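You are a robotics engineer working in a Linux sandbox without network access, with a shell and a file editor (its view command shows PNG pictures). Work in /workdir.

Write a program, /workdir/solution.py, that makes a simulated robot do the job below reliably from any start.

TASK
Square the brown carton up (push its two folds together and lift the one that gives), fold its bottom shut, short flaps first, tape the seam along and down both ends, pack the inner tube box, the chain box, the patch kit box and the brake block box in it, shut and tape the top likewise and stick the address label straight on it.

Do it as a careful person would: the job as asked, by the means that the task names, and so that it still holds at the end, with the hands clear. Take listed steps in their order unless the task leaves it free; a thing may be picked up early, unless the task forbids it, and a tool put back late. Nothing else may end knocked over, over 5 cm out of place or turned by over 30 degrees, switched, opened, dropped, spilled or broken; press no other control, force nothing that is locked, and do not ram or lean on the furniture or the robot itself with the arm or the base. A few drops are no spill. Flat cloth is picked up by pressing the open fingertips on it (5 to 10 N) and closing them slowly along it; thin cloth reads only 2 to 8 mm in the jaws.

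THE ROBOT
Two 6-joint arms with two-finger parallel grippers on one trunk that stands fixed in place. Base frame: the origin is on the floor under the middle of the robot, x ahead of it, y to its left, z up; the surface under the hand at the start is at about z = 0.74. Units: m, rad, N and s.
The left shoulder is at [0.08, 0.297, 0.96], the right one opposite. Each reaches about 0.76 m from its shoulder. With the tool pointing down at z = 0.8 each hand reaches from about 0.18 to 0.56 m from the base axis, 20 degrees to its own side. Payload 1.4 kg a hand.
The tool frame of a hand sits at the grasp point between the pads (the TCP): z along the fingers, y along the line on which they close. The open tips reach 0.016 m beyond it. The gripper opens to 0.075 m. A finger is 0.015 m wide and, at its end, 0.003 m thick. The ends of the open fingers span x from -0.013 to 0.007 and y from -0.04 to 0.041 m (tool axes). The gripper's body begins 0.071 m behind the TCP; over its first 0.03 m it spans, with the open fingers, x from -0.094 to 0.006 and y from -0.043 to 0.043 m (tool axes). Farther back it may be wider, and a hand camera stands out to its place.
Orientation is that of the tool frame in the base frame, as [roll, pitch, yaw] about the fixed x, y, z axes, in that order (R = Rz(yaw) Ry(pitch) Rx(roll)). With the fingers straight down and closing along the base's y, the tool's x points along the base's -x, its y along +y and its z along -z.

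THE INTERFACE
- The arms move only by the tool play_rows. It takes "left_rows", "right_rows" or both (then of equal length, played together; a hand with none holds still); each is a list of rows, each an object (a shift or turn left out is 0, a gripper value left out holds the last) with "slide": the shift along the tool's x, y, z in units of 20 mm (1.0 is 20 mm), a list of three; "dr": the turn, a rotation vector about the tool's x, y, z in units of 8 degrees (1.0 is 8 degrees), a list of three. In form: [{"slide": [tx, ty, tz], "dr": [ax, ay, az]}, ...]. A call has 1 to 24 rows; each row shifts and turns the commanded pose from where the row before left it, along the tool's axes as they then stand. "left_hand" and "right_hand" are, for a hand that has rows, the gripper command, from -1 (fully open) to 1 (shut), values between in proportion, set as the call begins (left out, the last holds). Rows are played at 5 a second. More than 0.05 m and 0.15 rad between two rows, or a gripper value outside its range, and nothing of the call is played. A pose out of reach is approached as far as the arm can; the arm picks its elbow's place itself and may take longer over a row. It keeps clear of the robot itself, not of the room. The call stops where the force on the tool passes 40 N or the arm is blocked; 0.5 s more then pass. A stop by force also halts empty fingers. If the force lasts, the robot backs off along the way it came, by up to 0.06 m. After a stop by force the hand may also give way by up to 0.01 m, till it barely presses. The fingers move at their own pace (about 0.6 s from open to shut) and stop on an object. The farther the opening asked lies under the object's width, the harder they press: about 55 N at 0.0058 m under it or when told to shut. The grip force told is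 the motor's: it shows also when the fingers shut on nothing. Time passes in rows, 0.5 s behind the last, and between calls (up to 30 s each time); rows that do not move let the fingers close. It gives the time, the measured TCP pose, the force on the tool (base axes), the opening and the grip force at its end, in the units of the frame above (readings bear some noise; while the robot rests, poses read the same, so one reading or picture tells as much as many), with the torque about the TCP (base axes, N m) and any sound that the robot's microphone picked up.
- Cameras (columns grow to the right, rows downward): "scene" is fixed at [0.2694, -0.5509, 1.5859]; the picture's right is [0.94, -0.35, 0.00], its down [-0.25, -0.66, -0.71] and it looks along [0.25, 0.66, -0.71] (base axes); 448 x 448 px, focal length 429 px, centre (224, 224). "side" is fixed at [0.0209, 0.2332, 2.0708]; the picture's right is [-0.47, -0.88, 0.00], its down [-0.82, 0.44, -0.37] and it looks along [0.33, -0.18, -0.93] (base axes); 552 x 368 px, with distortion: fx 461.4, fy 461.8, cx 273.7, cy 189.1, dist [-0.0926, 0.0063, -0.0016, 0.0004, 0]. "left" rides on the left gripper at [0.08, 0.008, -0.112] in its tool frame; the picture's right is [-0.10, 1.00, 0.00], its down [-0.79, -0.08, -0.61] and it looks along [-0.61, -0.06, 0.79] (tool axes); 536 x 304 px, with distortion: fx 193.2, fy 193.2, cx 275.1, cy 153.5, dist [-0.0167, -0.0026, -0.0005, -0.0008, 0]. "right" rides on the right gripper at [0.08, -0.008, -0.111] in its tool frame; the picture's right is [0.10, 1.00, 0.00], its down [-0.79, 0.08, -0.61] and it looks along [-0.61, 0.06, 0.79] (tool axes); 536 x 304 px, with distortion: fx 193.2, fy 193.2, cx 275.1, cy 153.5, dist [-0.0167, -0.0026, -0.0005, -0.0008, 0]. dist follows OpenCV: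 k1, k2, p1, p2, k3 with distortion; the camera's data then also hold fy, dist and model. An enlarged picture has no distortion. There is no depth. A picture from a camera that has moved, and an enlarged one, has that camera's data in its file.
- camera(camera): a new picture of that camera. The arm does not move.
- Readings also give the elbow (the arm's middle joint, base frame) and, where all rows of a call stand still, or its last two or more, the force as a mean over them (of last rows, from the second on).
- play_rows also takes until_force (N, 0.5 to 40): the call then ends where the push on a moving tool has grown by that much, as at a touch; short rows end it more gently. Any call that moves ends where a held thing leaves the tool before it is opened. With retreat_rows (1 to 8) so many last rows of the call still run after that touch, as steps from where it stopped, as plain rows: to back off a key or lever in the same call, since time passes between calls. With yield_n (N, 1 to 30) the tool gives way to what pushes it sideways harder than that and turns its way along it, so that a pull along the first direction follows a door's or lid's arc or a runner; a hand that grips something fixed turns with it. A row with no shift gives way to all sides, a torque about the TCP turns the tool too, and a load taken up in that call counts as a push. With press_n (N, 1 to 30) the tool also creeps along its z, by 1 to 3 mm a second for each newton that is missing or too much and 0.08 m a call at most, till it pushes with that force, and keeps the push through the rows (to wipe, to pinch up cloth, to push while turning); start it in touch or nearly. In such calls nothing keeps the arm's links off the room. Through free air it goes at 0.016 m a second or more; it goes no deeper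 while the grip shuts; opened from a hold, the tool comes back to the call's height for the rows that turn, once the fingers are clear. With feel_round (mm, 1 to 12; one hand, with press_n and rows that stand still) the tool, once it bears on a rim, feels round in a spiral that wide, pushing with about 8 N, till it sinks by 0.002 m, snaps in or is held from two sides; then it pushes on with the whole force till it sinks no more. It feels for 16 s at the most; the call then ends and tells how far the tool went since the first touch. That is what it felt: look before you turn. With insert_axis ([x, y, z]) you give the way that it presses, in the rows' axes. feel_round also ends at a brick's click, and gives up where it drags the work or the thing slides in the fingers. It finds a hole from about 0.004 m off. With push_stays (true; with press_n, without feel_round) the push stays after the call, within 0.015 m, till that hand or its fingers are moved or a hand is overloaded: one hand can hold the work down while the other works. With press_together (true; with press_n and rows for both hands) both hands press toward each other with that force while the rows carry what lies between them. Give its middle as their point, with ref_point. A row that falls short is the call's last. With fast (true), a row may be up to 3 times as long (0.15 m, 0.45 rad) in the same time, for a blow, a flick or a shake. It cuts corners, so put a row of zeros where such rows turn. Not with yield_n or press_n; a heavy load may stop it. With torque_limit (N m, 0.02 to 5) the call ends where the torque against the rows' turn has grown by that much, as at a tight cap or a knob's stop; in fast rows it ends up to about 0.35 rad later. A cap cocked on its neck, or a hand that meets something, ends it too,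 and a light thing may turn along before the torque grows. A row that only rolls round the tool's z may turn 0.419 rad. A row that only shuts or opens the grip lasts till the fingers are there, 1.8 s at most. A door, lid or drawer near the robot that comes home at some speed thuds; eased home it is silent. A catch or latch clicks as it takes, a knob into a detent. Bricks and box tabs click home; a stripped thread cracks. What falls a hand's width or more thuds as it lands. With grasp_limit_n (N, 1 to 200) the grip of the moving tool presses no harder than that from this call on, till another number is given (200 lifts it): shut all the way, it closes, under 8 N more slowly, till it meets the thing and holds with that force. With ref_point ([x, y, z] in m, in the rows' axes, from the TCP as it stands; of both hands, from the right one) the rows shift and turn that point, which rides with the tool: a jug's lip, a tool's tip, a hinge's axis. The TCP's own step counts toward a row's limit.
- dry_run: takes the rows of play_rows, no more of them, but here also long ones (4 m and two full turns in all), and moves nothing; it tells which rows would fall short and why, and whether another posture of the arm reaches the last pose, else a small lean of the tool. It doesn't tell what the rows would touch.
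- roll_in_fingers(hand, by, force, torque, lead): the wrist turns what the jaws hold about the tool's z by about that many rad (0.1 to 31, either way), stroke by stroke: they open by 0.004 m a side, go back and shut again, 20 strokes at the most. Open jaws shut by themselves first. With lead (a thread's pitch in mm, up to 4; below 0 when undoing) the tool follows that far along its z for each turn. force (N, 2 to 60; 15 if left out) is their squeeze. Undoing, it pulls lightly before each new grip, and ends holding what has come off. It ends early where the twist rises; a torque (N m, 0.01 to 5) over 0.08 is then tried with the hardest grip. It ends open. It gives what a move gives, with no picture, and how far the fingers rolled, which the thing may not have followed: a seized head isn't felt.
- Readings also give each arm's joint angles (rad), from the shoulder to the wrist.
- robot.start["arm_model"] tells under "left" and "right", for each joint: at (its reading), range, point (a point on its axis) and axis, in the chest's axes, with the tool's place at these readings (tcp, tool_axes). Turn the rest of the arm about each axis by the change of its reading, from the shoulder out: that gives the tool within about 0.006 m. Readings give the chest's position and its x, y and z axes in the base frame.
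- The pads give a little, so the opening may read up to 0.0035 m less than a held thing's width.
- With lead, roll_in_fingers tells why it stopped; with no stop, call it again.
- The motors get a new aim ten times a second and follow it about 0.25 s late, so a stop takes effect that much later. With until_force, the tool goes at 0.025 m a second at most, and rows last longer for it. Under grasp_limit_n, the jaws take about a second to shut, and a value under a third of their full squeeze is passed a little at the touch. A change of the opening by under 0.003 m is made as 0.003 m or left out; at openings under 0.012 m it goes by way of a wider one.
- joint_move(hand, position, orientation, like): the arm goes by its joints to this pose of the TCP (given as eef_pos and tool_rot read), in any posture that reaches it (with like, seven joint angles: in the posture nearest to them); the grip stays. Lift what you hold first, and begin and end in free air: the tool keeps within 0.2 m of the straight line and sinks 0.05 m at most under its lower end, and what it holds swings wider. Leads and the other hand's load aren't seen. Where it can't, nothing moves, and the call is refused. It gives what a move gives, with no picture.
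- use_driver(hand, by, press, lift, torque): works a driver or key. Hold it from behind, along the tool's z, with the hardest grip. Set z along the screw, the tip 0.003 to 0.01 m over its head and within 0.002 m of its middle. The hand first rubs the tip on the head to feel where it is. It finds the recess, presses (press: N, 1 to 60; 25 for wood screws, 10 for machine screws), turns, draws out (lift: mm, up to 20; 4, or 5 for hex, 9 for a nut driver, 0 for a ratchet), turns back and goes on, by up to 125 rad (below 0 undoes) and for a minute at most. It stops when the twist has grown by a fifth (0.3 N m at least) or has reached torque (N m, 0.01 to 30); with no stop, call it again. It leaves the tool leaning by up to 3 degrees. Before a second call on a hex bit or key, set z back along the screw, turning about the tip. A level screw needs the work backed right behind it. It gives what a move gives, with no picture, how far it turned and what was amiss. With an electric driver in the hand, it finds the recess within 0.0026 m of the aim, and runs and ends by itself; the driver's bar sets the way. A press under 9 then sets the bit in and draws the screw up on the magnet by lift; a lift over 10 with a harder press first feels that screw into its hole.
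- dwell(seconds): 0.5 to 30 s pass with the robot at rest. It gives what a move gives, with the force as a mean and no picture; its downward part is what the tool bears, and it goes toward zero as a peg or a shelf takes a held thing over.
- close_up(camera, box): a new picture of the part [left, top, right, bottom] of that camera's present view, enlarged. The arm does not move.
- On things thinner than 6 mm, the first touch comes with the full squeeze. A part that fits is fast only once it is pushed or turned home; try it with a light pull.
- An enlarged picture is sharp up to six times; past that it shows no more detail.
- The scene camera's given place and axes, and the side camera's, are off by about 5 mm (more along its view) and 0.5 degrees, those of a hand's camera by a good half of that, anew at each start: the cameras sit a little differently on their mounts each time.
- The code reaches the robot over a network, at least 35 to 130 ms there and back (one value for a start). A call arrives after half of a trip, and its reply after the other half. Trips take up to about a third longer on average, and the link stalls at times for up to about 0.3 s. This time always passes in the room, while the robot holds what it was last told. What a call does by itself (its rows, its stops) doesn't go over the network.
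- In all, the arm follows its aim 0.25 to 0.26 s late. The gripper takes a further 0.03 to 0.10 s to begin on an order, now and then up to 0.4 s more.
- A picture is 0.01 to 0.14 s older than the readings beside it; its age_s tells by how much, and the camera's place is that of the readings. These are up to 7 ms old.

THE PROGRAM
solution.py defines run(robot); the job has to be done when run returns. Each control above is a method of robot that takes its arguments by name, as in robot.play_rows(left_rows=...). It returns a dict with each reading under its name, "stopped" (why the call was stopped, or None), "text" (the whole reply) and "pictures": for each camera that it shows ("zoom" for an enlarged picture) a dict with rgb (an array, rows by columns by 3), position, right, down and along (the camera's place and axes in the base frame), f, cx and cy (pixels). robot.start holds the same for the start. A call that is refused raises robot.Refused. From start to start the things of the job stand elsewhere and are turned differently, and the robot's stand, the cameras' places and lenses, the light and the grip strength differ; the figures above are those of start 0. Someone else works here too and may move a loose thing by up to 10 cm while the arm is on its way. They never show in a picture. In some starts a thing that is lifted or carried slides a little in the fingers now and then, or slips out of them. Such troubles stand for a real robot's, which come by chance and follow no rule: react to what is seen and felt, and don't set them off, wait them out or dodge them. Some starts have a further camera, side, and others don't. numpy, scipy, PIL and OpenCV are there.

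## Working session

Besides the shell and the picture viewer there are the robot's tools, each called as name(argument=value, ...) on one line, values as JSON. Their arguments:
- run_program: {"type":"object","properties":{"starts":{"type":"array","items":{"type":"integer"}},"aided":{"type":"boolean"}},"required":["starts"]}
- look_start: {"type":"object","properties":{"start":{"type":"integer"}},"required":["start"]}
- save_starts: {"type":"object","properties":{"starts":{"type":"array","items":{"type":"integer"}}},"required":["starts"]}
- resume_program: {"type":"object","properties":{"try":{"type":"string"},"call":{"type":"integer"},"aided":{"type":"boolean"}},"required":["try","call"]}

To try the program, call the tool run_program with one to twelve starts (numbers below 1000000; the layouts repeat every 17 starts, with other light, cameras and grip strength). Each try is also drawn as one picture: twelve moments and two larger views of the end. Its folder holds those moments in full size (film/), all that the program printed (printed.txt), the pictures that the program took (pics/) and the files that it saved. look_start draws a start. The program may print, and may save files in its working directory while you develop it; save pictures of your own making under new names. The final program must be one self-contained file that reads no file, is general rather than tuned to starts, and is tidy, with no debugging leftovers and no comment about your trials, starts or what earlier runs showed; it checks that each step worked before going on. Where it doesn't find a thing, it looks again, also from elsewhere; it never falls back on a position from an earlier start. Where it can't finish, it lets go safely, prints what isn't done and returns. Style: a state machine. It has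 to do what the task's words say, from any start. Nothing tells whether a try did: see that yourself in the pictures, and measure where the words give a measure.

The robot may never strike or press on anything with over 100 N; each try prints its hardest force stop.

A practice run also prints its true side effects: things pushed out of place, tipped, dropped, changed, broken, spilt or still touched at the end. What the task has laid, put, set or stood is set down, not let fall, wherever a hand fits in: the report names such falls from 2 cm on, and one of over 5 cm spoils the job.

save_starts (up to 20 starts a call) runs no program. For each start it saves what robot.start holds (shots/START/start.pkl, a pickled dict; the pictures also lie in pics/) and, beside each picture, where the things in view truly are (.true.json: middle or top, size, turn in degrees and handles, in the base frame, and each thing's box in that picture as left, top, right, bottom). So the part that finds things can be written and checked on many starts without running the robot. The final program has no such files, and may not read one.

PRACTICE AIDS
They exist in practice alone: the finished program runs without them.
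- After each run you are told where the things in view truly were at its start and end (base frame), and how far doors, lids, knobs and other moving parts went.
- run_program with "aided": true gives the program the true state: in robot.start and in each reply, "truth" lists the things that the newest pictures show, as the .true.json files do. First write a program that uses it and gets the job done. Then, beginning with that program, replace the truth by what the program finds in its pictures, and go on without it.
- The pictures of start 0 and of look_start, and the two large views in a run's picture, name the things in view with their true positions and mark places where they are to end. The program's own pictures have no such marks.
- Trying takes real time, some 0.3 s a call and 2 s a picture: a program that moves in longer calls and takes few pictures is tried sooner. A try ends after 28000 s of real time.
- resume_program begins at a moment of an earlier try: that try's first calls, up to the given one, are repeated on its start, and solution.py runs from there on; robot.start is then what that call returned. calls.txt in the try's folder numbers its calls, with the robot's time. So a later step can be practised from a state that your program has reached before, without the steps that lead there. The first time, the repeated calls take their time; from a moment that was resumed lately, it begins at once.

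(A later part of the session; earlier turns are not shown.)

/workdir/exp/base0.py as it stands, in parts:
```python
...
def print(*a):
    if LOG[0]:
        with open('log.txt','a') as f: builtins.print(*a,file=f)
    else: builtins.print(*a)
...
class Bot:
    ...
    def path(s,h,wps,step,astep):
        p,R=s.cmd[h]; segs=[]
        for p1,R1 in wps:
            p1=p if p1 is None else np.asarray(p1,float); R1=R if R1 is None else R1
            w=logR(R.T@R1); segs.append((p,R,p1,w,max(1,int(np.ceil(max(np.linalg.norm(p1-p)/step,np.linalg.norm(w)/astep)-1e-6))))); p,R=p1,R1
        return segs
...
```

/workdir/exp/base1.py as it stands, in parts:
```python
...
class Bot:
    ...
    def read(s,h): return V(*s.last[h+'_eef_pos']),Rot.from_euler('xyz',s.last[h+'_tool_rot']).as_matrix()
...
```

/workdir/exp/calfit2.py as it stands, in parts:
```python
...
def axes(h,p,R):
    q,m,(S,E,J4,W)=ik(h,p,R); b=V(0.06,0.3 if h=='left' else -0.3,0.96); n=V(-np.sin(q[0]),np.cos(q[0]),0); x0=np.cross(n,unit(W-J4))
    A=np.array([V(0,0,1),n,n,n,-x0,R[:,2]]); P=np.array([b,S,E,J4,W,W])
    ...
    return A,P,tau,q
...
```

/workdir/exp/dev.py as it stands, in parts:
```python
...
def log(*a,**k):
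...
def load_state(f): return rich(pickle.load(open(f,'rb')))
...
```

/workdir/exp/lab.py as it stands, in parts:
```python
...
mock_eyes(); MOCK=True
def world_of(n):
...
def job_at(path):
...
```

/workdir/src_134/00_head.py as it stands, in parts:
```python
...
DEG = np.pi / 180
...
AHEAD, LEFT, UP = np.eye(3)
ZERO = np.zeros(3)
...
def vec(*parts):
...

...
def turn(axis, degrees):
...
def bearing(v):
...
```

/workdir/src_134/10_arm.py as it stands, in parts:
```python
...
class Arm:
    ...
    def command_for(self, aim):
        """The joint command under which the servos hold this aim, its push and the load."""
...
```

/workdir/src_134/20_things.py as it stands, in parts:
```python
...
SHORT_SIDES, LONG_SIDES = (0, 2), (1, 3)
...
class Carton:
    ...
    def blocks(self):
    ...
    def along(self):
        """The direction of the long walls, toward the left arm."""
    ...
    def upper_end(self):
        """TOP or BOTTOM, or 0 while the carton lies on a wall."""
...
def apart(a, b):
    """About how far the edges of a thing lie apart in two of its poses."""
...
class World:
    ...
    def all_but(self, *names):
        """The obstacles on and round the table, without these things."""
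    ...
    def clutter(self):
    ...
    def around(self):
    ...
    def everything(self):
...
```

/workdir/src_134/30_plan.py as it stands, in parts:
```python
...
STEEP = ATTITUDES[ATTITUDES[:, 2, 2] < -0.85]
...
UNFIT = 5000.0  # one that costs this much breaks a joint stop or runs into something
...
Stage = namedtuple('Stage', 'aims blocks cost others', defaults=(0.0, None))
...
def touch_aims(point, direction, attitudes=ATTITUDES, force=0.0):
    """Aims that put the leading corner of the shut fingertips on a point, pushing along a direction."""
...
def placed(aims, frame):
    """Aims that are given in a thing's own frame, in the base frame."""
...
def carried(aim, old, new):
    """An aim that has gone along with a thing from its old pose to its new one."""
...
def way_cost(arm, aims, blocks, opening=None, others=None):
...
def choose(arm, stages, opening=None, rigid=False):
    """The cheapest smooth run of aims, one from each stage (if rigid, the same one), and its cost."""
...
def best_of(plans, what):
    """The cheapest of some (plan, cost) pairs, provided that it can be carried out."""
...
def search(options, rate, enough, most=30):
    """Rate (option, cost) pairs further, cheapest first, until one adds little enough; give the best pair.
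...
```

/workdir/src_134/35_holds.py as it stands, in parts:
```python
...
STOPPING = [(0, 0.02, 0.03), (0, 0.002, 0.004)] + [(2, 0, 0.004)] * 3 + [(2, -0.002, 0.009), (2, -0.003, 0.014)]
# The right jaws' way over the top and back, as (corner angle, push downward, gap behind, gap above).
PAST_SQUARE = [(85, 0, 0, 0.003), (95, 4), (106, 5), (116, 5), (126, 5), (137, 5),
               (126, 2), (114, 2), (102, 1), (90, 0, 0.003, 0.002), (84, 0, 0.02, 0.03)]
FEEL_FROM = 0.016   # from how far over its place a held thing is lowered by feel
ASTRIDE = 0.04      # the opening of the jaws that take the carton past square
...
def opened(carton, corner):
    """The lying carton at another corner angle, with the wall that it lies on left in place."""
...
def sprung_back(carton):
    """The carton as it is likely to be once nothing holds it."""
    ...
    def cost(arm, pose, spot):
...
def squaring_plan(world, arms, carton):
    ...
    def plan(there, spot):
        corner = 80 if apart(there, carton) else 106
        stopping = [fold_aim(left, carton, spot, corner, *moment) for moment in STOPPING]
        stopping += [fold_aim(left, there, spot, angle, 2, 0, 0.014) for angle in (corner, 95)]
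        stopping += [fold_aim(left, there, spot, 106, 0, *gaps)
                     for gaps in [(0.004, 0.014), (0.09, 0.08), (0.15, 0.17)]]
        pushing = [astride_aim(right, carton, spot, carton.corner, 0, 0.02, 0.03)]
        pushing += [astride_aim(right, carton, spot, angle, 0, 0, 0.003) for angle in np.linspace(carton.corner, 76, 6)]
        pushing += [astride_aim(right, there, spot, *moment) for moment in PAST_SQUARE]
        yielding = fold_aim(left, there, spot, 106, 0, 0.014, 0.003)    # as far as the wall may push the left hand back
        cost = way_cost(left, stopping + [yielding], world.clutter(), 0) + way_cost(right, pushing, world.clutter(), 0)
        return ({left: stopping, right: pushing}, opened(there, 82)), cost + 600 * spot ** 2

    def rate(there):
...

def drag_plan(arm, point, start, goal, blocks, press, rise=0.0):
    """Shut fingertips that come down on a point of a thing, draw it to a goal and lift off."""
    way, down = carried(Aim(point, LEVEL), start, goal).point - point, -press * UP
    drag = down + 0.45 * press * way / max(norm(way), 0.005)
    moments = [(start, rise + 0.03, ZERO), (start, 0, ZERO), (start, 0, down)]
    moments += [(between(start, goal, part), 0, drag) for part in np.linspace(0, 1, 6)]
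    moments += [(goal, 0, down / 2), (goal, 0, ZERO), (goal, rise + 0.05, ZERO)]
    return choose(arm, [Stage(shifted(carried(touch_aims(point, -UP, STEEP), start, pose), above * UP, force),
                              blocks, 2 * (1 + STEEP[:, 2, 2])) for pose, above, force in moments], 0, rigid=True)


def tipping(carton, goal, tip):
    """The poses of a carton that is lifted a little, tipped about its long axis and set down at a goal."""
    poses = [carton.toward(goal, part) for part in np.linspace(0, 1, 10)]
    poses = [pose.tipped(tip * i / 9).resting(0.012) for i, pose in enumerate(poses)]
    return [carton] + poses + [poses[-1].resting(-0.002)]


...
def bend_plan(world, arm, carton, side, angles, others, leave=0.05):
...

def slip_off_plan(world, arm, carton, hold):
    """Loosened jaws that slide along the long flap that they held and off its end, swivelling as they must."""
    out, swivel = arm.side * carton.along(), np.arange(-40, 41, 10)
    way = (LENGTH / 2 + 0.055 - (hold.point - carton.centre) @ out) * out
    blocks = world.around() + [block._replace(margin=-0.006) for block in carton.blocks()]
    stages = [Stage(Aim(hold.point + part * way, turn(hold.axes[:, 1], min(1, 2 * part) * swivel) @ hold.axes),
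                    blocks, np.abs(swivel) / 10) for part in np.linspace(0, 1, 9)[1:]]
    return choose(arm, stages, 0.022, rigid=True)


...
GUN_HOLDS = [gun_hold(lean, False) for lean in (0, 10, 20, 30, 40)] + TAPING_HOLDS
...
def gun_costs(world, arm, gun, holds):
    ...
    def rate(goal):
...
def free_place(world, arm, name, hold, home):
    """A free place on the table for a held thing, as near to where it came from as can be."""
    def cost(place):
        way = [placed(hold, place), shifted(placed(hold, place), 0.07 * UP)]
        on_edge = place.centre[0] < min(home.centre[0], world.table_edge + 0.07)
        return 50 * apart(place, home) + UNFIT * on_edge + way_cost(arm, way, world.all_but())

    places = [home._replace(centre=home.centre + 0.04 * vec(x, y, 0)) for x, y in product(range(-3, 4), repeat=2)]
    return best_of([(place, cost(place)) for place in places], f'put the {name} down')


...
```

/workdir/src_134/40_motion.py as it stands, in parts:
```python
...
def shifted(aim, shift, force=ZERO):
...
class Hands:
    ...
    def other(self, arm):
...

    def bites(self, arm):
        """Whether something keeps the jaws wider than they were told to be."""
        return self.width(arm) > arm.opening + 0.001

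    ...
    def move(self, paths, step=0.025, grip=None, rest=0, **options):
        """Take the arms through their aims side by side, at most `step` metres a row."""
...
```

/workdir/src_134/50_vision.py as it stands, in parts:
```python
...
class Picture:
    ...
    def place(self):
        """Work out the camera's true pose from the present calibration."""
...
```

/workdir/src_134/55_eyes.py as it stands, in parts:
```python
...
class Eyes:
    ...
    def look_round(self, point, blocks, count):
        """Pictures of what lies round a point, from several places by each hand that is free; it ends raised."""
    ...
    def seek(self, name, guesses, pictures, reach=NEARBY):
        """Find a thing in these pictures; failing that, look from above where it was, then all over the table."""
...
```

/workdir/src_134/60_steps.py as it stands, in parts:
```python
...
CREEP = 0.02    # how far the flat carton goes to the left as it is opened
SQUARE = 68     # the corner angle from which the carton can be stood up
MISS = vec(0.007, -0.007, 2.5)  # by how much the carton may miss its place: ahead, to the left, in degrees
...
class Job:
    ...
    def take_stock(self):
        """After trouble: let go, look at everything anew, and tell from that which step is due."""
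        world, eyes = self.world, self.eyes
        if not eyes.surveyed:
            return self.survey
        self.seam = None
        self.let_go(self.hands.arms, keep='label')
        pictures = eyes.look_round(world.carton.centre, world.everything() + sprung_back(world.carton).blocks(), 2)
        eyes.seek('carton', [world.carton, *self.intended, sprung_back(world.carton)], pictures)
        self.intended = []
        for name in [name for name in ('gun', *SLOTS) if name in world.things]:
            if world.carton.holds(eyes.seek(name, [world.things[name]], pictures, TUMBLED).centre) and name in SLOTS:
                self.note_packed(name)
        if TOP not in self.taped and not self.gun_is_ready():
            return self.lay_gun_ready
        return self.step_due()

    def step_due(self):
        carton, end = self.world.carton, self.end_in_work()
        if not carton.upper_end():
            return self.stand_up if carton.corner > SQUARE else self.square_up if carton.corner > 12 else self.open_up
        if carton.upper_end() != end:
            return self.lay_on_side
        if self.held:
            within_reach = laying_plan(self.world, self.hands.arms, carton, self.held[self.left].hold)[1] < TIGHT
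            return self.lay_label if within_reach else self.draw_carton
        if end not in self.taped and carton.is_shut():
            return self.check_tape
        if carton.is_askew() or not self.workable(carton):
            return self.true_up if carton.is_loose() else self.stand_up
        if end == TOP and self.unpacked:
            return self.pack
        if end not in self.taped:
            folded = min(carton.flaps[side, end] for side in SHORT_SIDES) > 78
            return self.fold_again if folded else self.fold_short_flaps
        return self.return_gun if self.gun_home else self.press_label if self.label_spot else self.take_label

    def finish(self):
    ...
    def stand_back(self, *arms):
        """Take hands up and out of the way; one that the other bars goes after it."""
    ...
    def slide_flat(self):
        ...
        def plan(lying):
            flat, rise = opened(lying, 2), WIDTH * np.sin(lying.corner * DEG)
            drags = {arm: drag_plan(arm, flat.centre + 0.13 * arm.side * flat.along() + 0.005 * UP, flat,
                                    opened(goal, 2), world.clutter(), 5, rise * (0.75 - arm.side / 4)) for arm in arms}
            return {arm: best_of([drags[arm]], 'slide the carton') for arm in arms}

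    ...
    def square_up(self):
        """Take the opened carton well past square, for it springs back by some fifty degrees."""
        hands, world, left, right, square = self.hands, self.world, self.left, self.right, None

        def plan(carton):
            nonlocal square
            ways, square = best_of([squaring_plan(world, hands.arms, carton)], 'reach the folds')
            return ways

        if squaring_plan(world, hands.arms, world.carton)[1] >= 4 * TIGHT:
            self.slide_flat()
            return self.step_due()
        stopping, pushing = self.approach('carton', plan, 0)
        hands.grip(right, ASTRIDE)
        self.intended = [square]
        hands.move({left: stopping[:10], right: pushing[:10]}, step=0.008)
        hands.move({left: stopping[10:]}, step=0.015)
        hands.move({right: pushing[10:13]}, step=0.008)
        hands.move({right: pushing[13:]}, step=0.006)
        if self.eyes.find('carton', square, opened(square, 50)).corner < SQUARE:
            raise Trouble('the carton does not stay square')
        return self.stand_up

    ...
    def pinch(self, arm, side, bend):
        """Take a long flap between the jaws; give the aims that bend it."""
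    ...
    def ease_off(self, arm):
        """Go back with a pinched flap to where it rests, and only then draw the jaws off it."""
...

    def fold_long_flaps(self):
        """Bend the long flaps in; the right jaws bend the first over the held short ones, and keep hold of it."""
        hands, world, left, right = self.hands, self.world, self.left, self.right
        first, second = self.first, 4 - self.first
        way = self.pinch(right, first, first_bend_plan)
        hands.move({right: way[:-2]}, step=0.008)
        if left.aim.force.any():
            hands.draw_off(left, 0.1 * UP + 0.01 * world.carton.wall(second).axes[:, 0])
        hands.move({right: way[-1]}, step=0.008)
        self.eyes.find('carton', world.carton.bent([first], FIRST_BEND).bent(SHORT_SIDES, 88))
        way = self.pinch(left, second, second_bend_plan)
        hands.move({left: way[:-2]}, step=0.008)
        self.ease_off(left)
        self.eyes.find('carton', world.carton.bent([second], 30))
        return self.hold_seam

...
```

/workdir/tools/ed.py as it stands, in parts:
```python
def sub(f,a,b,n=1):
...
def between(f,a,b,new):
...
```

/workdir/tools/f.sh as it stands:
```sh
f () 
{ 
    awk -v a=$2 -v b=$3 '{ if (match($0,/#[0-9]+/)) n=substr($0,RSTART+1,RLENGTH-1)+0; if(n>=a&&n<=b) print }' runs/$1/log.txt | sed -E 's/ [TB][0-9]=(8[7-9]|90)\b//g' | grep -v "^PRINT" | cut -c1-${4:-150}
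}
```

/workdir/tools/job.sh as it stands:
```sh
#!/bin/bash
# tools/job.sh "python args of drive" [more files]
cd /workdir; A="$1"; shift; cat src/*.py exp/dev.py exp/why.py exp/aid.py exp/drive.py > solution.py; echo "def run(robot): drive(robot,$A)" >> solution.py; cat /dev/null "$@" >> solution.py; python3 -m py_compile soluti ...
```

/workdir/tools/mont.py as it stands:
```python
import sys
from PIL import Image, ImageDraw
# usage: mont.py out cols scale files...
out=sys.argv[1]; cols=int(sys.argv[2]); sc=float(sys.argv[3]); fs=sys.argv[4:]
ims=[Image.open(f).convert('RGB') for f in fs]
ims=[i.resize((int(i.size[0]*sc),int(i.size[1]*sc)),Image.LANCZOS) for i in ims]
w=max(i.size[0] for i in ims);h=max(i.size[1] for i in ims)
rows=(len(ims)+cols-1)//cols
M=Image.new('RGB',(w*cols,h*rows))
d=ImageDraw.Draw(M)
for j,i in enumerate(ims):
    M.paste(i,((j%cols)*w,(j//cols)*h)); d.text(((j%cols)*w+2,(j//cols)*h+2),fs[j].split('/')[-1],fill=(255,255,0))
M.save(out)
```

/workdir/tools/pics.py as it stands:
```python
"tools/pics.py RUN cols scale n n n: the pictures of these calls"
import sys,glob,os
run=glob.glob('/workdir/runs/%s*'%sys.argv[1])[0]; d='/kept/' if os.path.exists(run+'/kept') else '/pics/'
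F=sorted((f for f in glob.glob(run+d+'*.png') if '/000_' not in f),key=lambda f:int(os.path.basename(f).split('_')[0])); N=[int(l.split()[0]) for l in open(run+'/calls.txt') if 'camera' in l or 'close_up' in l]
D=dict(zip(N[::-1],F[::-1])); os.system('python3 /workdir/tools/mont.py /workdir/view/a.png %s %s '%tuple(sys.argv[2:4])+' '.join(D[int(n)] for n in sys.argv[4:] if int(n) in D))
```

```bash
cd /workdir; cat runs/135*/log.txt | cut -c1-200; ls runs/135*/pics | tail -4; python3 tools/mont.py view/a.png 3 1 $(ls runs/135*/pics/*zoom.png | tail -3); grep -h "left wall turns" -r runs/13[014]*/ 2>/dev/null | head -3
```

```text
#162 run carton 0.393 -0.136 0.783 u99 z-0.00 th30  | off 2 slr 6.25/0.04 0s -7 +1 -0 yaw-0.5 th-0  
 >167 0.379 -0.057 0.818 u98 z-0.00 th110  tilt 0.1 [ 0.383 -0.085] 
      r [ 0.399 -0.141  0.892] err [-6 21  8] dq [-0.3  1.1 -0.  -1.7 -8.  -2.4] F [ 1.1 -5.  -8.7] w 0.0389 [-1.7, 3.3, 15.2]
 >172 0.382 -0.066 0.808 u98 z-0.00 th126  tilt 0.1 [ 0.389 -0.112] 
      r [ 0.398 -0.125  0.876] err [-4 14  2] dq [ 0.   0.6  0.1 -1.2 -6.5 -1.6] F [ 0.8 -3.4 -7.9] w 0.0396 [-1.1, 2.2, 4.9]
 >177 0.383 -0.073 0.800 u98 z0.00 th135  tilt -0.0 [ 0.391 -0.129] 
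      r [ 0.4   -0.122  0.857] err [ 1 -4 -2] dq [ 0.5  0.5  0.6 -1.8 -1.8  0.2] F [-0.5  1.8 -9.2] w 0.0398 [-1.0, -3.8, 12.9]
 >179 0.383 -0.073 0.800 u98 z0.00 th135  tilt -0.0 [ 0.391 -0.129] 
      r [ 0.399 -0.121  0.856] err [ 1 -7  2] dq [ 0.7  1.1  0.7 -2.6 -1.4  0.2] F [ -1.2   3.9 -14.2] w 0.0398 [4.2, -6.8, 22.1]
 >181 0.383 -0.073 0.800 u98 z0.00 th135  tilt -0.0 [ 0.391 -0.129] 
      r [ 0.397 -0.121  0.854] err [  0 -11   4] dq [ 0.7  1.3  1.1 -3.8 -0.4  0.2] F [ -1.3   5.4 -16.8] w 0.0398 [2.3, -10.8, 28.3]
 >183 0.383 -0.073 0.800 u98 z0.00 th135  tilt -0.0 [ 0.391 -0.129] 
      r [ 0.395 -0.12   0.85 ] err [ -1 -15   6] dq [ 0.9  1.5  1.3 -4.7  0.3  0.4] F [ -1.7   6.9 -19.5] w 0.0399 [6.5, -11.0, 32.9]
   #184 stopped in row 1 (right hand): the force on the tool passed its limit at 45 N (the readings are from after the stop); the commanded pose is now the measured one []
a move was cut short: stopped in row 1 (right hand): the force on the tool passed its limit at 45 N (the readings are from after the stop); the commanded pose is now the measured one
 >187 0.383 -0.073 0.800 u98 z0.00 th135  tilt -0.0 [ 0.391 -0.129] 
      r [ 0.397 -0.108  0.88 ] err [0 0 0] dq [ 0.1  0.2  0.  -0.1  0.   0. ] F [-0.3  0.6 -1.5] w 0.0399 [-0.8, -0.9, 4.0]
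214_zoom.json
214_zoom.png
218_zoom.json
218_zoom.png
```

View /workdir/view/a.png

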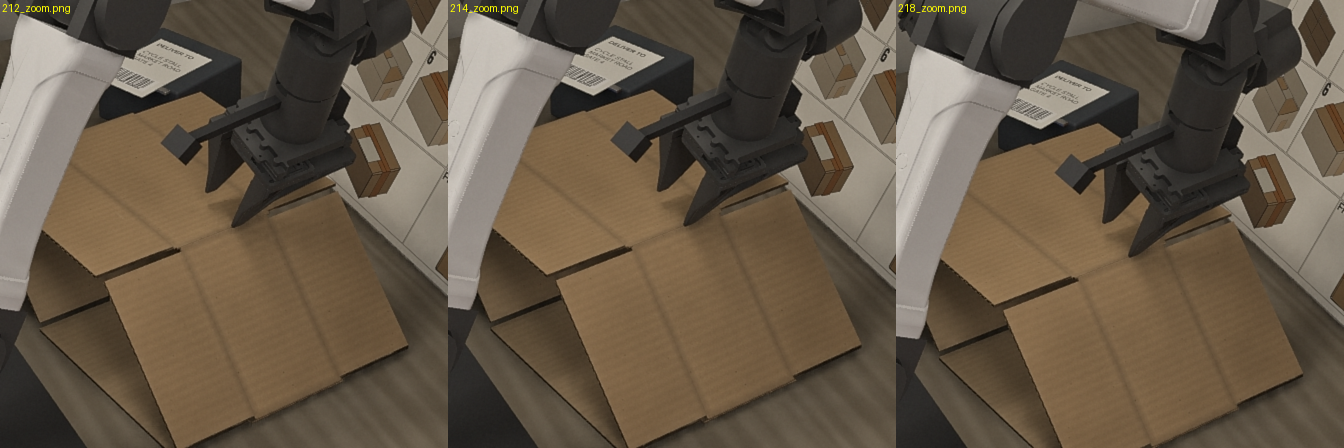

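```bash
cd /workdir; sed -n 95,162p src/10_arm.py; cat tools/ed.py
```

```text
        beyond = np.triu(np.ones((6, 6))) * vec(0, 1.47, 0.98, 0.47, 0.35, 0.6) * 9.81
        moment = beyond @ centres - beyond.sum(1)[:, None] * chain.joint_points
        return dot(chain.joint_axes, np.cross(UP, moment))

    def true_joints(self, reading):
        return reading + self.offset + SAG * self.weight_torque(reading)

    def reading_for(self, q):
        return q - self.offset - SAG * self.weight_torque(q)

    def solve(self, aim):
        return self.joints(aim.point - dot(aim.axes, aim.at[..., None, :]) - self.shift, aim.axes)

    def aim_of(self, q, at=ZERO):
        chain = self.chain(q)
        return Aim(chain.position + self.shift + chain.axes @ at, chain.axes, at)

    def raised(self):
        """The aim at which the hand is up and out of the way."""
        return self.aim_of(vec(0, -25, 80, 80, 0, 0) * DEG)

    def measured(self, at=ZERO):
        """Where a tool point truly is now."""
        return self.aim_of(self.true_joints(self.read), at)

    def levers(self, q, at):
        """Rows: how a tool point moves with each joint; also the torque of a push there."""
        chain = self.chain(q)
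        point = chain.position + dot(chain.axes, at[..., None, :])
        return np.cross(chain.joint_axes, point[..., None, :] - chain.joint_points)

    def load_torque(self, q):
        return self.levers(q, self.weight[1]) @ (self.weight[0] * UP)

    def command_for(self, aim):
        """The joint command under which the servos hold this aim, its push and the load."""
        q = self.solve(aim)
        torque = dot(self.levers(q, aim.at), aim.force[..., None, :]) + self.load_torque(q)
        return self.reading_for(q) + torque * (1 / STIFFNESS + SAG)

    def load(self, hold, spheres, weight, balance):
        """Note a thing in the hand; the hold, its spheres and its point of balance are in the thing's frame."""
        self.cargo = np.c_[(spheres[:, :3] - hold.point) @ hold.axes + hold.at, spheres[:, 3]]
        self.weight = (weight, (balance - hold.point) @ hold.axes + hold.at)

    def unload(self):
        self.cargo, self.weight = np.zeros((0, 4)), (0.0, ZERO)

    def spheres(self, q, opening=None):
        """Centres and radii of spheres that fill the arm, the hand and its cargo."""
        gap = vec(0, (self.opening if opening is None else opening) / 2, 0, 0)
        hand = np.vstack([FINGER_SPHERES + gap, (FINGER_SPHERES + gap) * vec(1, -1, 1, 1), HAND_SPHERES, self.cargo])
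        chain = self.chain(q)
        _, shoulder, elbow, cuff, wrist, _ = np.moveaxis(chain.joint_points, -2, 0)
        motor = chain.joint_axes[..., 4, :]
        knuckle = elbow + 0.09 * np.cross(unit(cuff - elbow), chain.joint_axes[..., 1, :])
        links = [wrist + 0.03 * motor, wrist + 0.067 * motor, (wrist + cuff) / 2 + 0.037 * motor]
        links += [cuff + (knuckle - cuff) * part for part in (0, 0.2, 0.4, 0.6, 0.8)]
        links += [elbow + (shoulder - elbow) * part for part in (0, 0.3, 0.6)]
        centres = chain.position[..., None, :] + hand[:, :3] @ np.swapaxes(chain.axes, -1, -2)
        return np.concatenate([centres, np.stack(links, -2)], -2) + self.shift, np.r_[hand[:, 3], LINK_RADII]


def joint_slack(command):
    """How far a joint command stays from the nearest stop or from a straight elbow."""
    return np.minimum(np.minimum(command - LOWER, UPPER - command).min(-1), command[..., 2] - ELBOW_SET - 0.2)


def sub(f,a,b,n=1):
    import glob
    f=glob.glob('/workdir/src/%s*'%f)[0] if f.isdigit() else '/workdir/'+f
    s=open(f).read(); assert a in s,(f,a); assert n!=1 or s.count(a)==1,('many',a); open(f,'w').write(s.replace(a,b))
def between(f,a,b,new):
    import glob
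    f=glob.glob('/workdir/src/%s*'%f)[0] if f.isdigit() else '/workdir/'+f
    s=open(f).read(); i=s.index(a); j=s.index(b,i+1) if b else len(s); open(f,'w').write(s[:i]+new+s[j:])
```

```bash
cd /workdir; cat > /tmp/t.py <<'EOF'
exec(open('/workdir/exp/lab.py').read())
import glob
for r in sorted(glob.glob('/workdir/runs/1[123][0-9]_start1*')):
    if not os.path.exists(r+'/log.txt'): continue
    o=[]
    for l in open(r+'/log.txt'):
        if l.startswith('===') and ('fold_short' in l or ' pack ' in l):
            f=r+'/state%s.pkl'%l.split()[1][1:]
            if not os.path.exists(f): continue
            try: c=load_state(f)['W'].carton
            except Exception: continue
            if c.upper_end():
                a=[c.flaps[k,c.upper_end()] for k in (LONG_SIDES if 'fold' in l else range(4))]
                if max(a)>5 or min(a)<-7: o.append('%s%s:%.0f/%.0f'%(l.split()[2][0],l.split()[1],max(a),min(a)))
    if o: print(r[14:],*o[:8])
EOF
OMP_NUM_THREADS=1 python3 /tmp/t.py; source tools/f.sh; f 134_start165 259 420 170 | grep -v "box\|gun" | head -30
```

```text
110_start108 f#164:6/-2 f#508:56/40 f#679:53/48
111_start111 p#572:13/-1
116_start116 p#719:6/-4 p#755:6/-4
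116_start117 p#378:7/-4
116_start130 f#296:27/24 p#507:8/-4 p#550:7/-5 p#592:7/-5
117_start147 p#588:7/-1
118_start129 f#298:36/0 f#373:38/2
118_start164 p#556:3/-10 p#584:3/-10
125_start137 f#170:8/1
125_start139 p#402:2/-7
131_start150 p#533:5/-2
134_start165 f#244:13/4 f#290:13/4 f#352:13/2 f#400:13/4 f#445:12/4 f#512:12/3 f#560:12/4
   #259 stopped in row 12 (left hand): the force on the tool passed its limit at 48 N (the readings are from after the stop); the commanded pose is now the measured one [
TROUBLE a move was cut short: stopped in row 12 (left hand): the force on the tool passed its limit at 48 N (the readings are from after the stop); the commanded pose is 
l [0.416 0.036 0.971] err [0 0 0] dq [-0.2  0.   0.2 -0.2 -0.6  0.1] F [-0.3 -0.7 -0.5] w 0.0000
r [ 0.414 -0.214  0.947] err [0 0 0] dq [ 0.   0.   0.1 -0.1  0.1 -0.1] F [ 0.5  0.4 -0.8] w 0.0000
=== #261 take_stock t=454 cpu=89 
#290 take_stock carton 0.428 -0.096 0.871 u89 z-1.00 th88 T1=4 B1=13 T3=3 | off 30 lslr 19.44/0.34 1s -5 +0 -1 yaw-0.6 th-0 T3-6 
#290 take_stock carton 0.428 -0.096 0.871 u89 z-1.00 th88 T1=6 B1=13 T3=-4 | off 0 lslr 20.32/0.36 0s -5 +0 -1 yaw-0.5 th-0 B3+3 
=== #290 fold_short_flaps t=520 cpu=98 
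#300 fold_short_flaps carton 0.428 -0.096 0.871 u89 z-1.00 th88 T1=6 B1=13 T3=-4 | off 3 slr 7.47/0.08 0s -6 -2 -1 yaw-0.6 th+1 B2+3 B3+4 
#304 fold_short_flaps carton 0.430 -0.101 0.871 u89 z-1.00 th88 B0=3 T1=7 B1=13 T3=-4 | off 8 slr 7.03/0.16 1s -8 -5 -1 yaw-0.6 th-0 B0-4 T2+3 B2+4 B3+5 <<<<10
   #305 stopped in row 11 (right hand): the force on the tool passed its limit at 43 N (the readings are from after the stop); the commanded pose is now the measured one 
TROUBLE a move was cut short: stopped in row 11 (right hand): the force on the tool passed its limit at 43 N (the readings are from after the stop); the commanded pose is
l [0.434 0.031 0.973] err [0 0 0] dq [-0.1  0.2 -0.2  0.1 -0.7  0. ] F [-0.4 -0.7 -0.3] w 0.0000
r [ 0.445 -0.224  0.972] err [0 0 0] dq [0.1 0.1 0.  0.1 0.2 0. ] F [ 0.1  0.4 -0.5] w 0.0000
=== #307 take_stock t=549 cpu=101 
#334 take_stock carton 0.447 -0.100 0.871 u89 z-1.00 th86 T1=8 B1=13 T2=4 | off 22 lslr 20.31/0.28 0s -5 +1 -1 yaw-0.4 th-0 T2-4 B3+4 
#334 take_stock carton 0.447 -0.100 0.871 u89 z-1.00 th86 T1=7 B1=13 T3=-3 | off 0 lslr 20.98/0.29 0s -5 +1 -1 yaw-0.4 th-0 B3+4 
=== #334 true_up t=604 cpu=109 
#343 true_up carton 0.447 -0.100 0.871 u89 z-1.00 th86 T1=7 B1=13 T3=-3 | off 2 slr 3.89/0.06 0s -5 -0 -1 yaw-0.6 th+0 B3+3 
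#352 true_up carton 0.407 -0.096 0.871 u86 z-1.00 th92 T1=7 B1=13 T3=-3 | off 11 slr 3.64/0.04 0s -3 +2 -1 yaw-0.6 th-0 B2+7 
=== #352 fold_short_flaps t=641 cpu=119 
#364 fold_short_flaps carton 0.407 -0.096 0.871 u86 z-1.00 th92 T1=7 B1=13 | off 4 slr 8.12/0.12 0s -5 +1 -1 yaw-0.2 th+1 B3+4 
#368 fold_short_flaps carton 0.407 -0.094 0.871 u87 z-1.00 th90 B0=2 T1=7 B1=13 B2=2 | off 6 slr 8.04/0.19 1s -8 -5 -1 yaw-0.4 th-0 B0-4 T2+4 B2+4 B3+5 <<<<10
   #369 stopped in row 16 (right hand): the force on the tool passed its limit at 44 N (the readings are from after the stop); the commanded pose is now the measured one 
TROUBLE a move was cut short: stopped in row 16 (right hand): the force on the tool passed its limit at 44 N (the readings are from after the stop); the commanded pose is
l [0.419 0.038 0.973] err [0 0 0] dq [-0.   0.1 -0.1  0.1 -0.5  0. ] F [-0.3 -0.4 -0.3] w 0.0000
r [ 0.406 -0.216  0.966] err [0 0 0] dq [ 0.1  0.1  0.  -0.   0.2  0.1] F [ 0.3  0.3 -0.7] w 0.0000
=== #371 take_stock t=671 cpu=123 
#400 take_stock carton 0.423 -0.092 0.871 u87 z-1.00 th84 T1=6 B1=13 | off 21 lslr 19.75/0.34 1s -5 -0 -1 yaw-0.6 th-1 T3-4 B3+4 
#400 take_stock carton 0.423 -0.092 0.871 u87 z-1.00 th84 T1=7 B1=13 T3=-3 | off 0 lslr 20.47/0.36 0s -5 -0 -1 yaw-0.6 th-1 B3+3 
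```

```bash
cd /workdir/tools; python3 - <<'EOF'
from ed import *
between('35',"# The right jaws' way over the top and back","FEEL_FROM =",
'''# The right jaws' way over the top and back, as (corner angle, push downward, gap behind, gap above).
PAST_SQUARE = [(85, 0, 0, 0.003), (95, 4)] + [(angle, 5) for angle in (106, 116, 123, 127, 131, 134, 137)]
BACK_TO_SQUARE = [(124, 2), (114, 2), (102, 1), (90, 0, 0.003, 0.002), (84, 0, 0.02, 0.03)]
''')
sub('35',"for moment in PAST_SQUARE]","for moment in PAST_SQUARE + BACK_TO_SQUARE]")
sub('60','''        hands.move({right: pushing[10:13]}, step=0.008)
        hands.move({right: pushing[13:]}, step=0.006)
''','''        for aim in pushing[10:-len(BACK_TO_SQUARE)]:
            hands.move({right: aim}, step=0.008)
            if hands.borne(right) > FOLDS_HOME:
                break
        hands.move({right: pushing[-len(BACK_TO_SQUARE):]}, step=0.006)
''')
sub('60',"SQUARE = 68 ","FOLDS_HOME = 21     # the force, in N, that tells that the folds go no farther\nSQUARE = 68 ")
sub('40','''    def bites(self''','''    def borne(self, arm):
        """The force with which something bears a hand up."""
        return self.reply[arm.name + '_force'][2]

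    def bites(self''')
sub('60','''        pictures = eyes.look_round(world.carton.centre, world.everything() + sprung_back(world.carton).blocks(), 2)
        eyes.seek('carton', [world.carton, *self.intended, sprung_back(world.carton)], pictures)
''','''        guesses = [world.carton, *self.intended, sprung_back(world.carton)]
        unsure = [block._replace(margin=0.02) for guess in guesses for block in guess.blocks()]
        pictures = eyes.look_round(world.carton.centre, world.around() + unsure, 2)
        eyes.seek('carton', guesses, pictures)
''')
sub('35','''    places = [home._replace(centre=home.centre + 0.04 * vec(x, y, 0)) for x, y in product(range(-3, 4), repeat=2)]
    return best_of([(place, cost(place)) for place in places], f'put the {name} down')
''','''    places = [home._replace(centre=home.centre + 0.04 * vec(x, y, 0), axes=turn(UP, 25 * about) @ home.axes)
              for x, y, about in product(range(-4, 5), repeat=3)]
    return best_of([search([(place, 50 * apart(place, home)) for place in places], rate, 1, len(places))],
                   f'put the {name} down')
''')
sub('35','''    def cost(place):
        way = [placed(hold, place), shifted(placed(hold, place), 0.07 * UP)]
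        on_edge = place.centre[0] < min(home.centre[0], world.table_edge + 0.07)
        return 50 * apart(place, home) + UNFIT * on_edge + way_cost(arm, way, world.all_but())
''','''    def rate(place):
        way = [placed(hold, place), shifted(placed(hold, place), 0.07 * UP)]
        on_edge = place.centre[0] < min(home.centre[0], world.table_edge + 0.07)
        return place, UNFIT * on_edge + 3 * way_cost(arm, way, world.all_but())
''')
sub('35','''def slip_off_plan(''','''def raising_plan(world, arm, carton, side, others):
    """A flap that leans in, bent so far out that it comes to rest upright."""
    start = carton.flaps[side, carton.upper_end()]
    return bend_plan(world, arm, carton, side, [*np.linspace(start, -min(start, 25) - 10, 4), 0], others)


def slip_off_plan(''')
sub('60','''    def fold_long_flaps(self):''','''    def raise_flap(self):
        """Bend a long flap back up that leans into the way of the short ones."""
        hands, world, carton = self.hands, self.world, self.world.carton
        side = max(LONG_SIDES, key=lambda side: carton.flaps[side, carton.upper_end()])
        arm = min(hands.arms, key=lambda arm: raising_plan(world, arm, carton, side, None)[1])
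        self.stand_back(hands.other(arm))
        hands.move({arm: self.pinch(arm, side, raising_plan)[:-1]}, step=0.008)
        self.ease_off(arm)
        return self.take_stock

    def fold_long_flaps(self):''')
sub('60','''            folded = min(carton.flaps[side, end] for side in SHORT_SIDES) > 78
            return self.fold_again if folded else self.fold_short_flaps
''','''            folded = min(carton.flaps[side, end] for side in SHORT_SIDES) > 78
            barred = max(carton.flaps[side, end] for side in LONG_SIDES) > 9
            return self.fold_again if folded else self.raise_flap if barred else self.fold_short_flaps
''')
sub('35','''def drag_plan(arm, point, start, goal, blocks, press, rise=0.0):
    """Shut fingertips that come down on a point of a thing, draw it to a goal and lift off."""''','''def drag_plan(arm, point, start, goal, blocks, press, rise=ZERO):
    """Shut fingertips that come down on a point of a thing, which may have risen, draw it to a goal and lift off."""''')
between('35',"    moments = [(start, rise + 0.03, ZERO)","def tipping(",'''    moments = [(start, rise + 0.03 * UP, ZERO), (start, ZERO, ZERO), (start, ZERO, down)]
    moments += [(between(start, goal, part), ZERO, drag) for part in np.linspace(0, 1, 6)]
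    moments += [(goal, ZERO, down / 2), (goal, ZERO, ZERO), (goal, rise + 0.05 * UP, ZERO)]
    return choose(arm, [Stage(shifted(carried(touch_aims(point, -UP, STEEP), start, pose), shift, force),
                              blocks, 2 * (1 + STEEP[:, 2, 2])) for pose, shift, force in moments], 0, rigid=True)


''')
between('60',"            flat, rise = opened(lying, 2)","            return {arm: best_of([drags",'''            flat = opened(lying, 2)
            rise = 2 * (lying.centre - flat.centre)
            rises = {self.left: rise * UP * min(1, lying.corner / 55), self.right: rise}
            drags = {arm: drag_plan(arm, flat.centre + 0.13 * arm.side * flat.along() + 0.005 * UP, flat,
                                    opened(goal, 2), world.clutter(), 5, rises[arm]) for arm in arms}
''')
EOF
cd ..; grep -n "_force" exp/*.py | grep -v "^exp/e[0-9]" | cut -c1-140 | head; cat > /tmp/t.py <<'EOF'
exec(open('/workdir/exp/lab.py').read())
import time
for f in('134_start152/state88.pkl','134_start152/state98.pkl'):
    J=job_at(f); name,hold,home=J.held[J.right]; t=time.time(); p=free_place(J.world,J.right,name,hold,home); print(p.centre,bearing(p.axes[:,0]),home.centre,bearing(home.axes[:,0]),time.time()-t,(J.right.command_for(placed(hold,p))/DEG).round(),gun_costs(J.world,copy(J.right),p,GUN_HOLDS).round(1))
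EOF
OMP_NUM_THREADS=1 python3 /tmp/t.py; tools/job.sh "'/workdir/runs/134_start165/state244.pkl',state='raise_flap',until='tape'"
```

```text
exp/base0.py:94:            print('#%d'%s.n,tag,h[0],'p',p,'err mm',np.round((p-c)*1e3,1),'deg',np.round(logR(R@C.T)/D,1),'F',s.last[h+'_for
exp/base0.py:136:            print('#%d'%s.n,tag,h[0],p.round(3),'err',np.round((p-c)*1e3),'dq',s.dq(h).round(1),'F',s.last[h+'_force'],'T',
exp/base1.py:124:                if 'until_force' not in kw: s.look(); raise SystemExit
exp/base1.py:128:            s.data.append((s.dq(h),np.cross(A,p0-Pp)@V(*r[h+'_force'])+A@V(*r[h+'_wrist_torque'])))
exp/base1.py:134:            print('#%d'%s.n,tag,h[0],p.round(3),'err',np.round((p-c)*1e3).astype(int),'dq',(s.dq(h)/D).round(1),'F',np.roun
exp/lib1.py:59:    print('#%d'%b.n,tag,'roller',(o+G@ROLLER).round(3),'z',G[:,2].round(2),'dq',(b.dq('right')/D).round(1),'F',np.round(b.las
exp/x_sq.py:10:        log(' >%d'%hands.robot.n,cstr(c),'tilt %.1f'%(c.axes[2,0]/DEG),flat_frame(c).centre[:2],'\n     ',astr(hands,right),h
exp/x_tape.py:5:        log('>%d'%H.robot.n,[f.name for f in traceback.extract_stack()[-4:-2]],len(list(ways.values())[0]),(a.sent/DEG).roun
[ 0.425 -0.414  0.769] 15.860206434358588 [ 0.505 -0.374  0.769] 15.860206434358588 0.17592763900756836 [-17.  56.  80.  66. -11. -33.] [   0.     0.     0.     0.     0.  5056.  5055.9 5056.1 5106.  5105.7 5105.3 5105.  5104.8 5104.6]
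[ 0.465 -0.414  0.769] 65.86020643435859 [ 0.505 -0.374  0.769] 15.860206434358588 0.569821834564209 [ -6.  66.  66.  64. -37. -70.] [0. 0. 0. 0. 0. 0. 0. 0. 0. 0. 0. 0. 0. 0.]
```

resume_program(try="134_start165", call=244, aided=true)

```text
start 165: the program ran to its end; ended at 1121 s after 305 calls; force stops 3, the hardest at 70 N; side effects: spares carton left bottom is still touched; picture: runs/136_start165/film.png
truly, at the start (base frame, m): brown carton middle [0.414, -0.019, 0.742], turned -79.0 degrees; inner tube box middle [0.356, 0.189, 0.761], turned 35.0 degrees; brown carton inside top [0.37, -0.027, 0.823], turned -79.0 degrees; chain box middle [0.266, 0.328, 0.755], turned -77.0 degrees; patch kit box middle [0.407, 0.366, 0.752], turned 91.0 degrees; brake block box middle [0.556, 0.13, 0.755], turned -95.0 degrees; address label middle [0.507, 0.254, 0.815], turned -69.0 degrees; brown carton left bottom flap middle [0.322, -0.005, 0.748], turned to 0.0 degrees (shut 90.0, open 0.0); brown carton front bottom flap middle [0.324, -0.036, 0.742], turned to 0.0 degrees (shut 90.0, open 0.0); brown carton back bottom flap middle [0.353, -0.193, 0.751], turned to 0.0 degrees (shut 90.0, open 0.0); brown carton left wall middle [0.408, 0.011, 0.748], turned to 2.0 degrees (shut 90.0, open 0.0); label feeder middle [0.531, 0.264, 0.777], turned -69.0 degrees; brown carton right bottom flap middle [0.362, -0.222, 0.745], turned to -0.0 degrees (shut 90.0, open 0.0); brown carton back wall middle [0.443, -0.176, 0.751], turned to 178.0 degrees (shut 90.0, open 0.0); brown carton right wall middle [0.448, -0.206, 0.745], turned to 2.0 degrees (shut 90.0, open 0.0); brown carton left top flap middle [0.494, 0.027, 0.748], turned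 to 0.0 degrees (shut 90.0, open 0.0)
truly, at the end (base frame, m): brown carton middle [0.303, -0.08, 0.742], turned -75.0 degrees; inner tube box middle [0.356, 0.189, 0.761], turned 35.0 degrees; brown carton inside top [0.26, -0.092, 0.823], turned -75.0 degrees; chain box middle [0.266, 0.328, 0.755], turned -77.0 degrees; patch kit box middle [0.407, 0.366, 0.752], turned 91.0 degrees; brake block box middle [0.556, 0.13, 0.755], turned -95.0 degrees; address label middle [0.507, 0.254, 0.815], turned -69.0 degrees; brown carton left bottom flap middle [0.203, -0.047, 0.805], turned to 0.1 degrees (shut 90.0, open 0.0); brown carton left wall middle [0.288, -0.024, 0.805], turned to 48.5 degrees (shut 90.0, open 0.0); brown carton back top flap middle [0.419, -0.159, 0.864], turned to 1.5 degrees (shut 90.0, open 0.0); brown carton back bottom flap middle [0.243, -0.206, 0.859], turned to 8.9 degrees (shut 90.0, open 0.0); brown carton right top flap middle [0.43, -0.216, 0.802], turned to 0.4 degrees (shut 90.0, open 0.0); brown carton front bottom flap middle [0.215, -0.104, 0.743], turned to 1.1 degrees (shut 90.0, open 0.0); brown carton back wall middle [0.331, -0.183, 0.865], turned to 131.5 degrees (shut 90.0, open 0.0); brown carton left top flap middle [0.372, -0.001, 0.805], turned to 0.2 degrees (shut 90.0, open 0.0); carton leaflet middle [0.71, -0.084, 0.873], turned -91.0 degrees
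truly, parts that move: brown carton left bottom flap turns from 90 (shut) to 0 (open) degrees: 0 at the start, -0.4 to 2.7 on the way, 0.1 at the end; brown carton front bottom flap turns from 90 (shut) to 0 (open) degrees: 0 at the start, 0 to 5.1 on the way, 1.1 at the end; brown carton back bottom flap turns from 90 (shut) to 0 (open) degrees: 0 at the start, 0 to 31.7 on the way, 8.9 at the end; brown carton left wall turns from 90 (shut) to 0 (open) degrees: 2 at the start, 2 to 135 on the way, 48.5 at the end; brown carton right bottom flap turns from 90 (shut) to 0 (open) degrees: -0 at the start, -6.7 to 0.3 on the way, -3.7 at the end; brown carton back wall turns from 90 (shut) to 0 (open) degrees: 178 at the start, 45 to 178 on the way, 131.5 at the end; brown carton right wall turns from 90 (shut) to 0 (open) degrees: 2 at the start, 2 to 135 on the way, 48.5 at the end; brown carton left top flap turns from 90 (shut) to 0 (open) degrees: 0 at the start, 0 to 0.2 on the way, 0.2 at the end
raise_flap: no posture serves to bend a flap
stand_up: the left arm has no free way
stand_up: the carton has not stayed square
stand_up: the carton has not stayed square
stand_up: the carton has not stayed square
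stand_up: the carton has not stayed square
stand_up: the carton has not stayed square
```

```bash
cd /workdir; source tools/f.sh; f 136 244 600 200 | grep -v " box \| gun " | head -60; python3 tools/pics.py 136 4 0.7 $(awk '$1>244 && $1<330 && /close/ {print $1}' runs/136*/calls.txt)
```

```text
awk: fatal: cannot open file `runs/136/log.txt' for reading: No such file or directory
```

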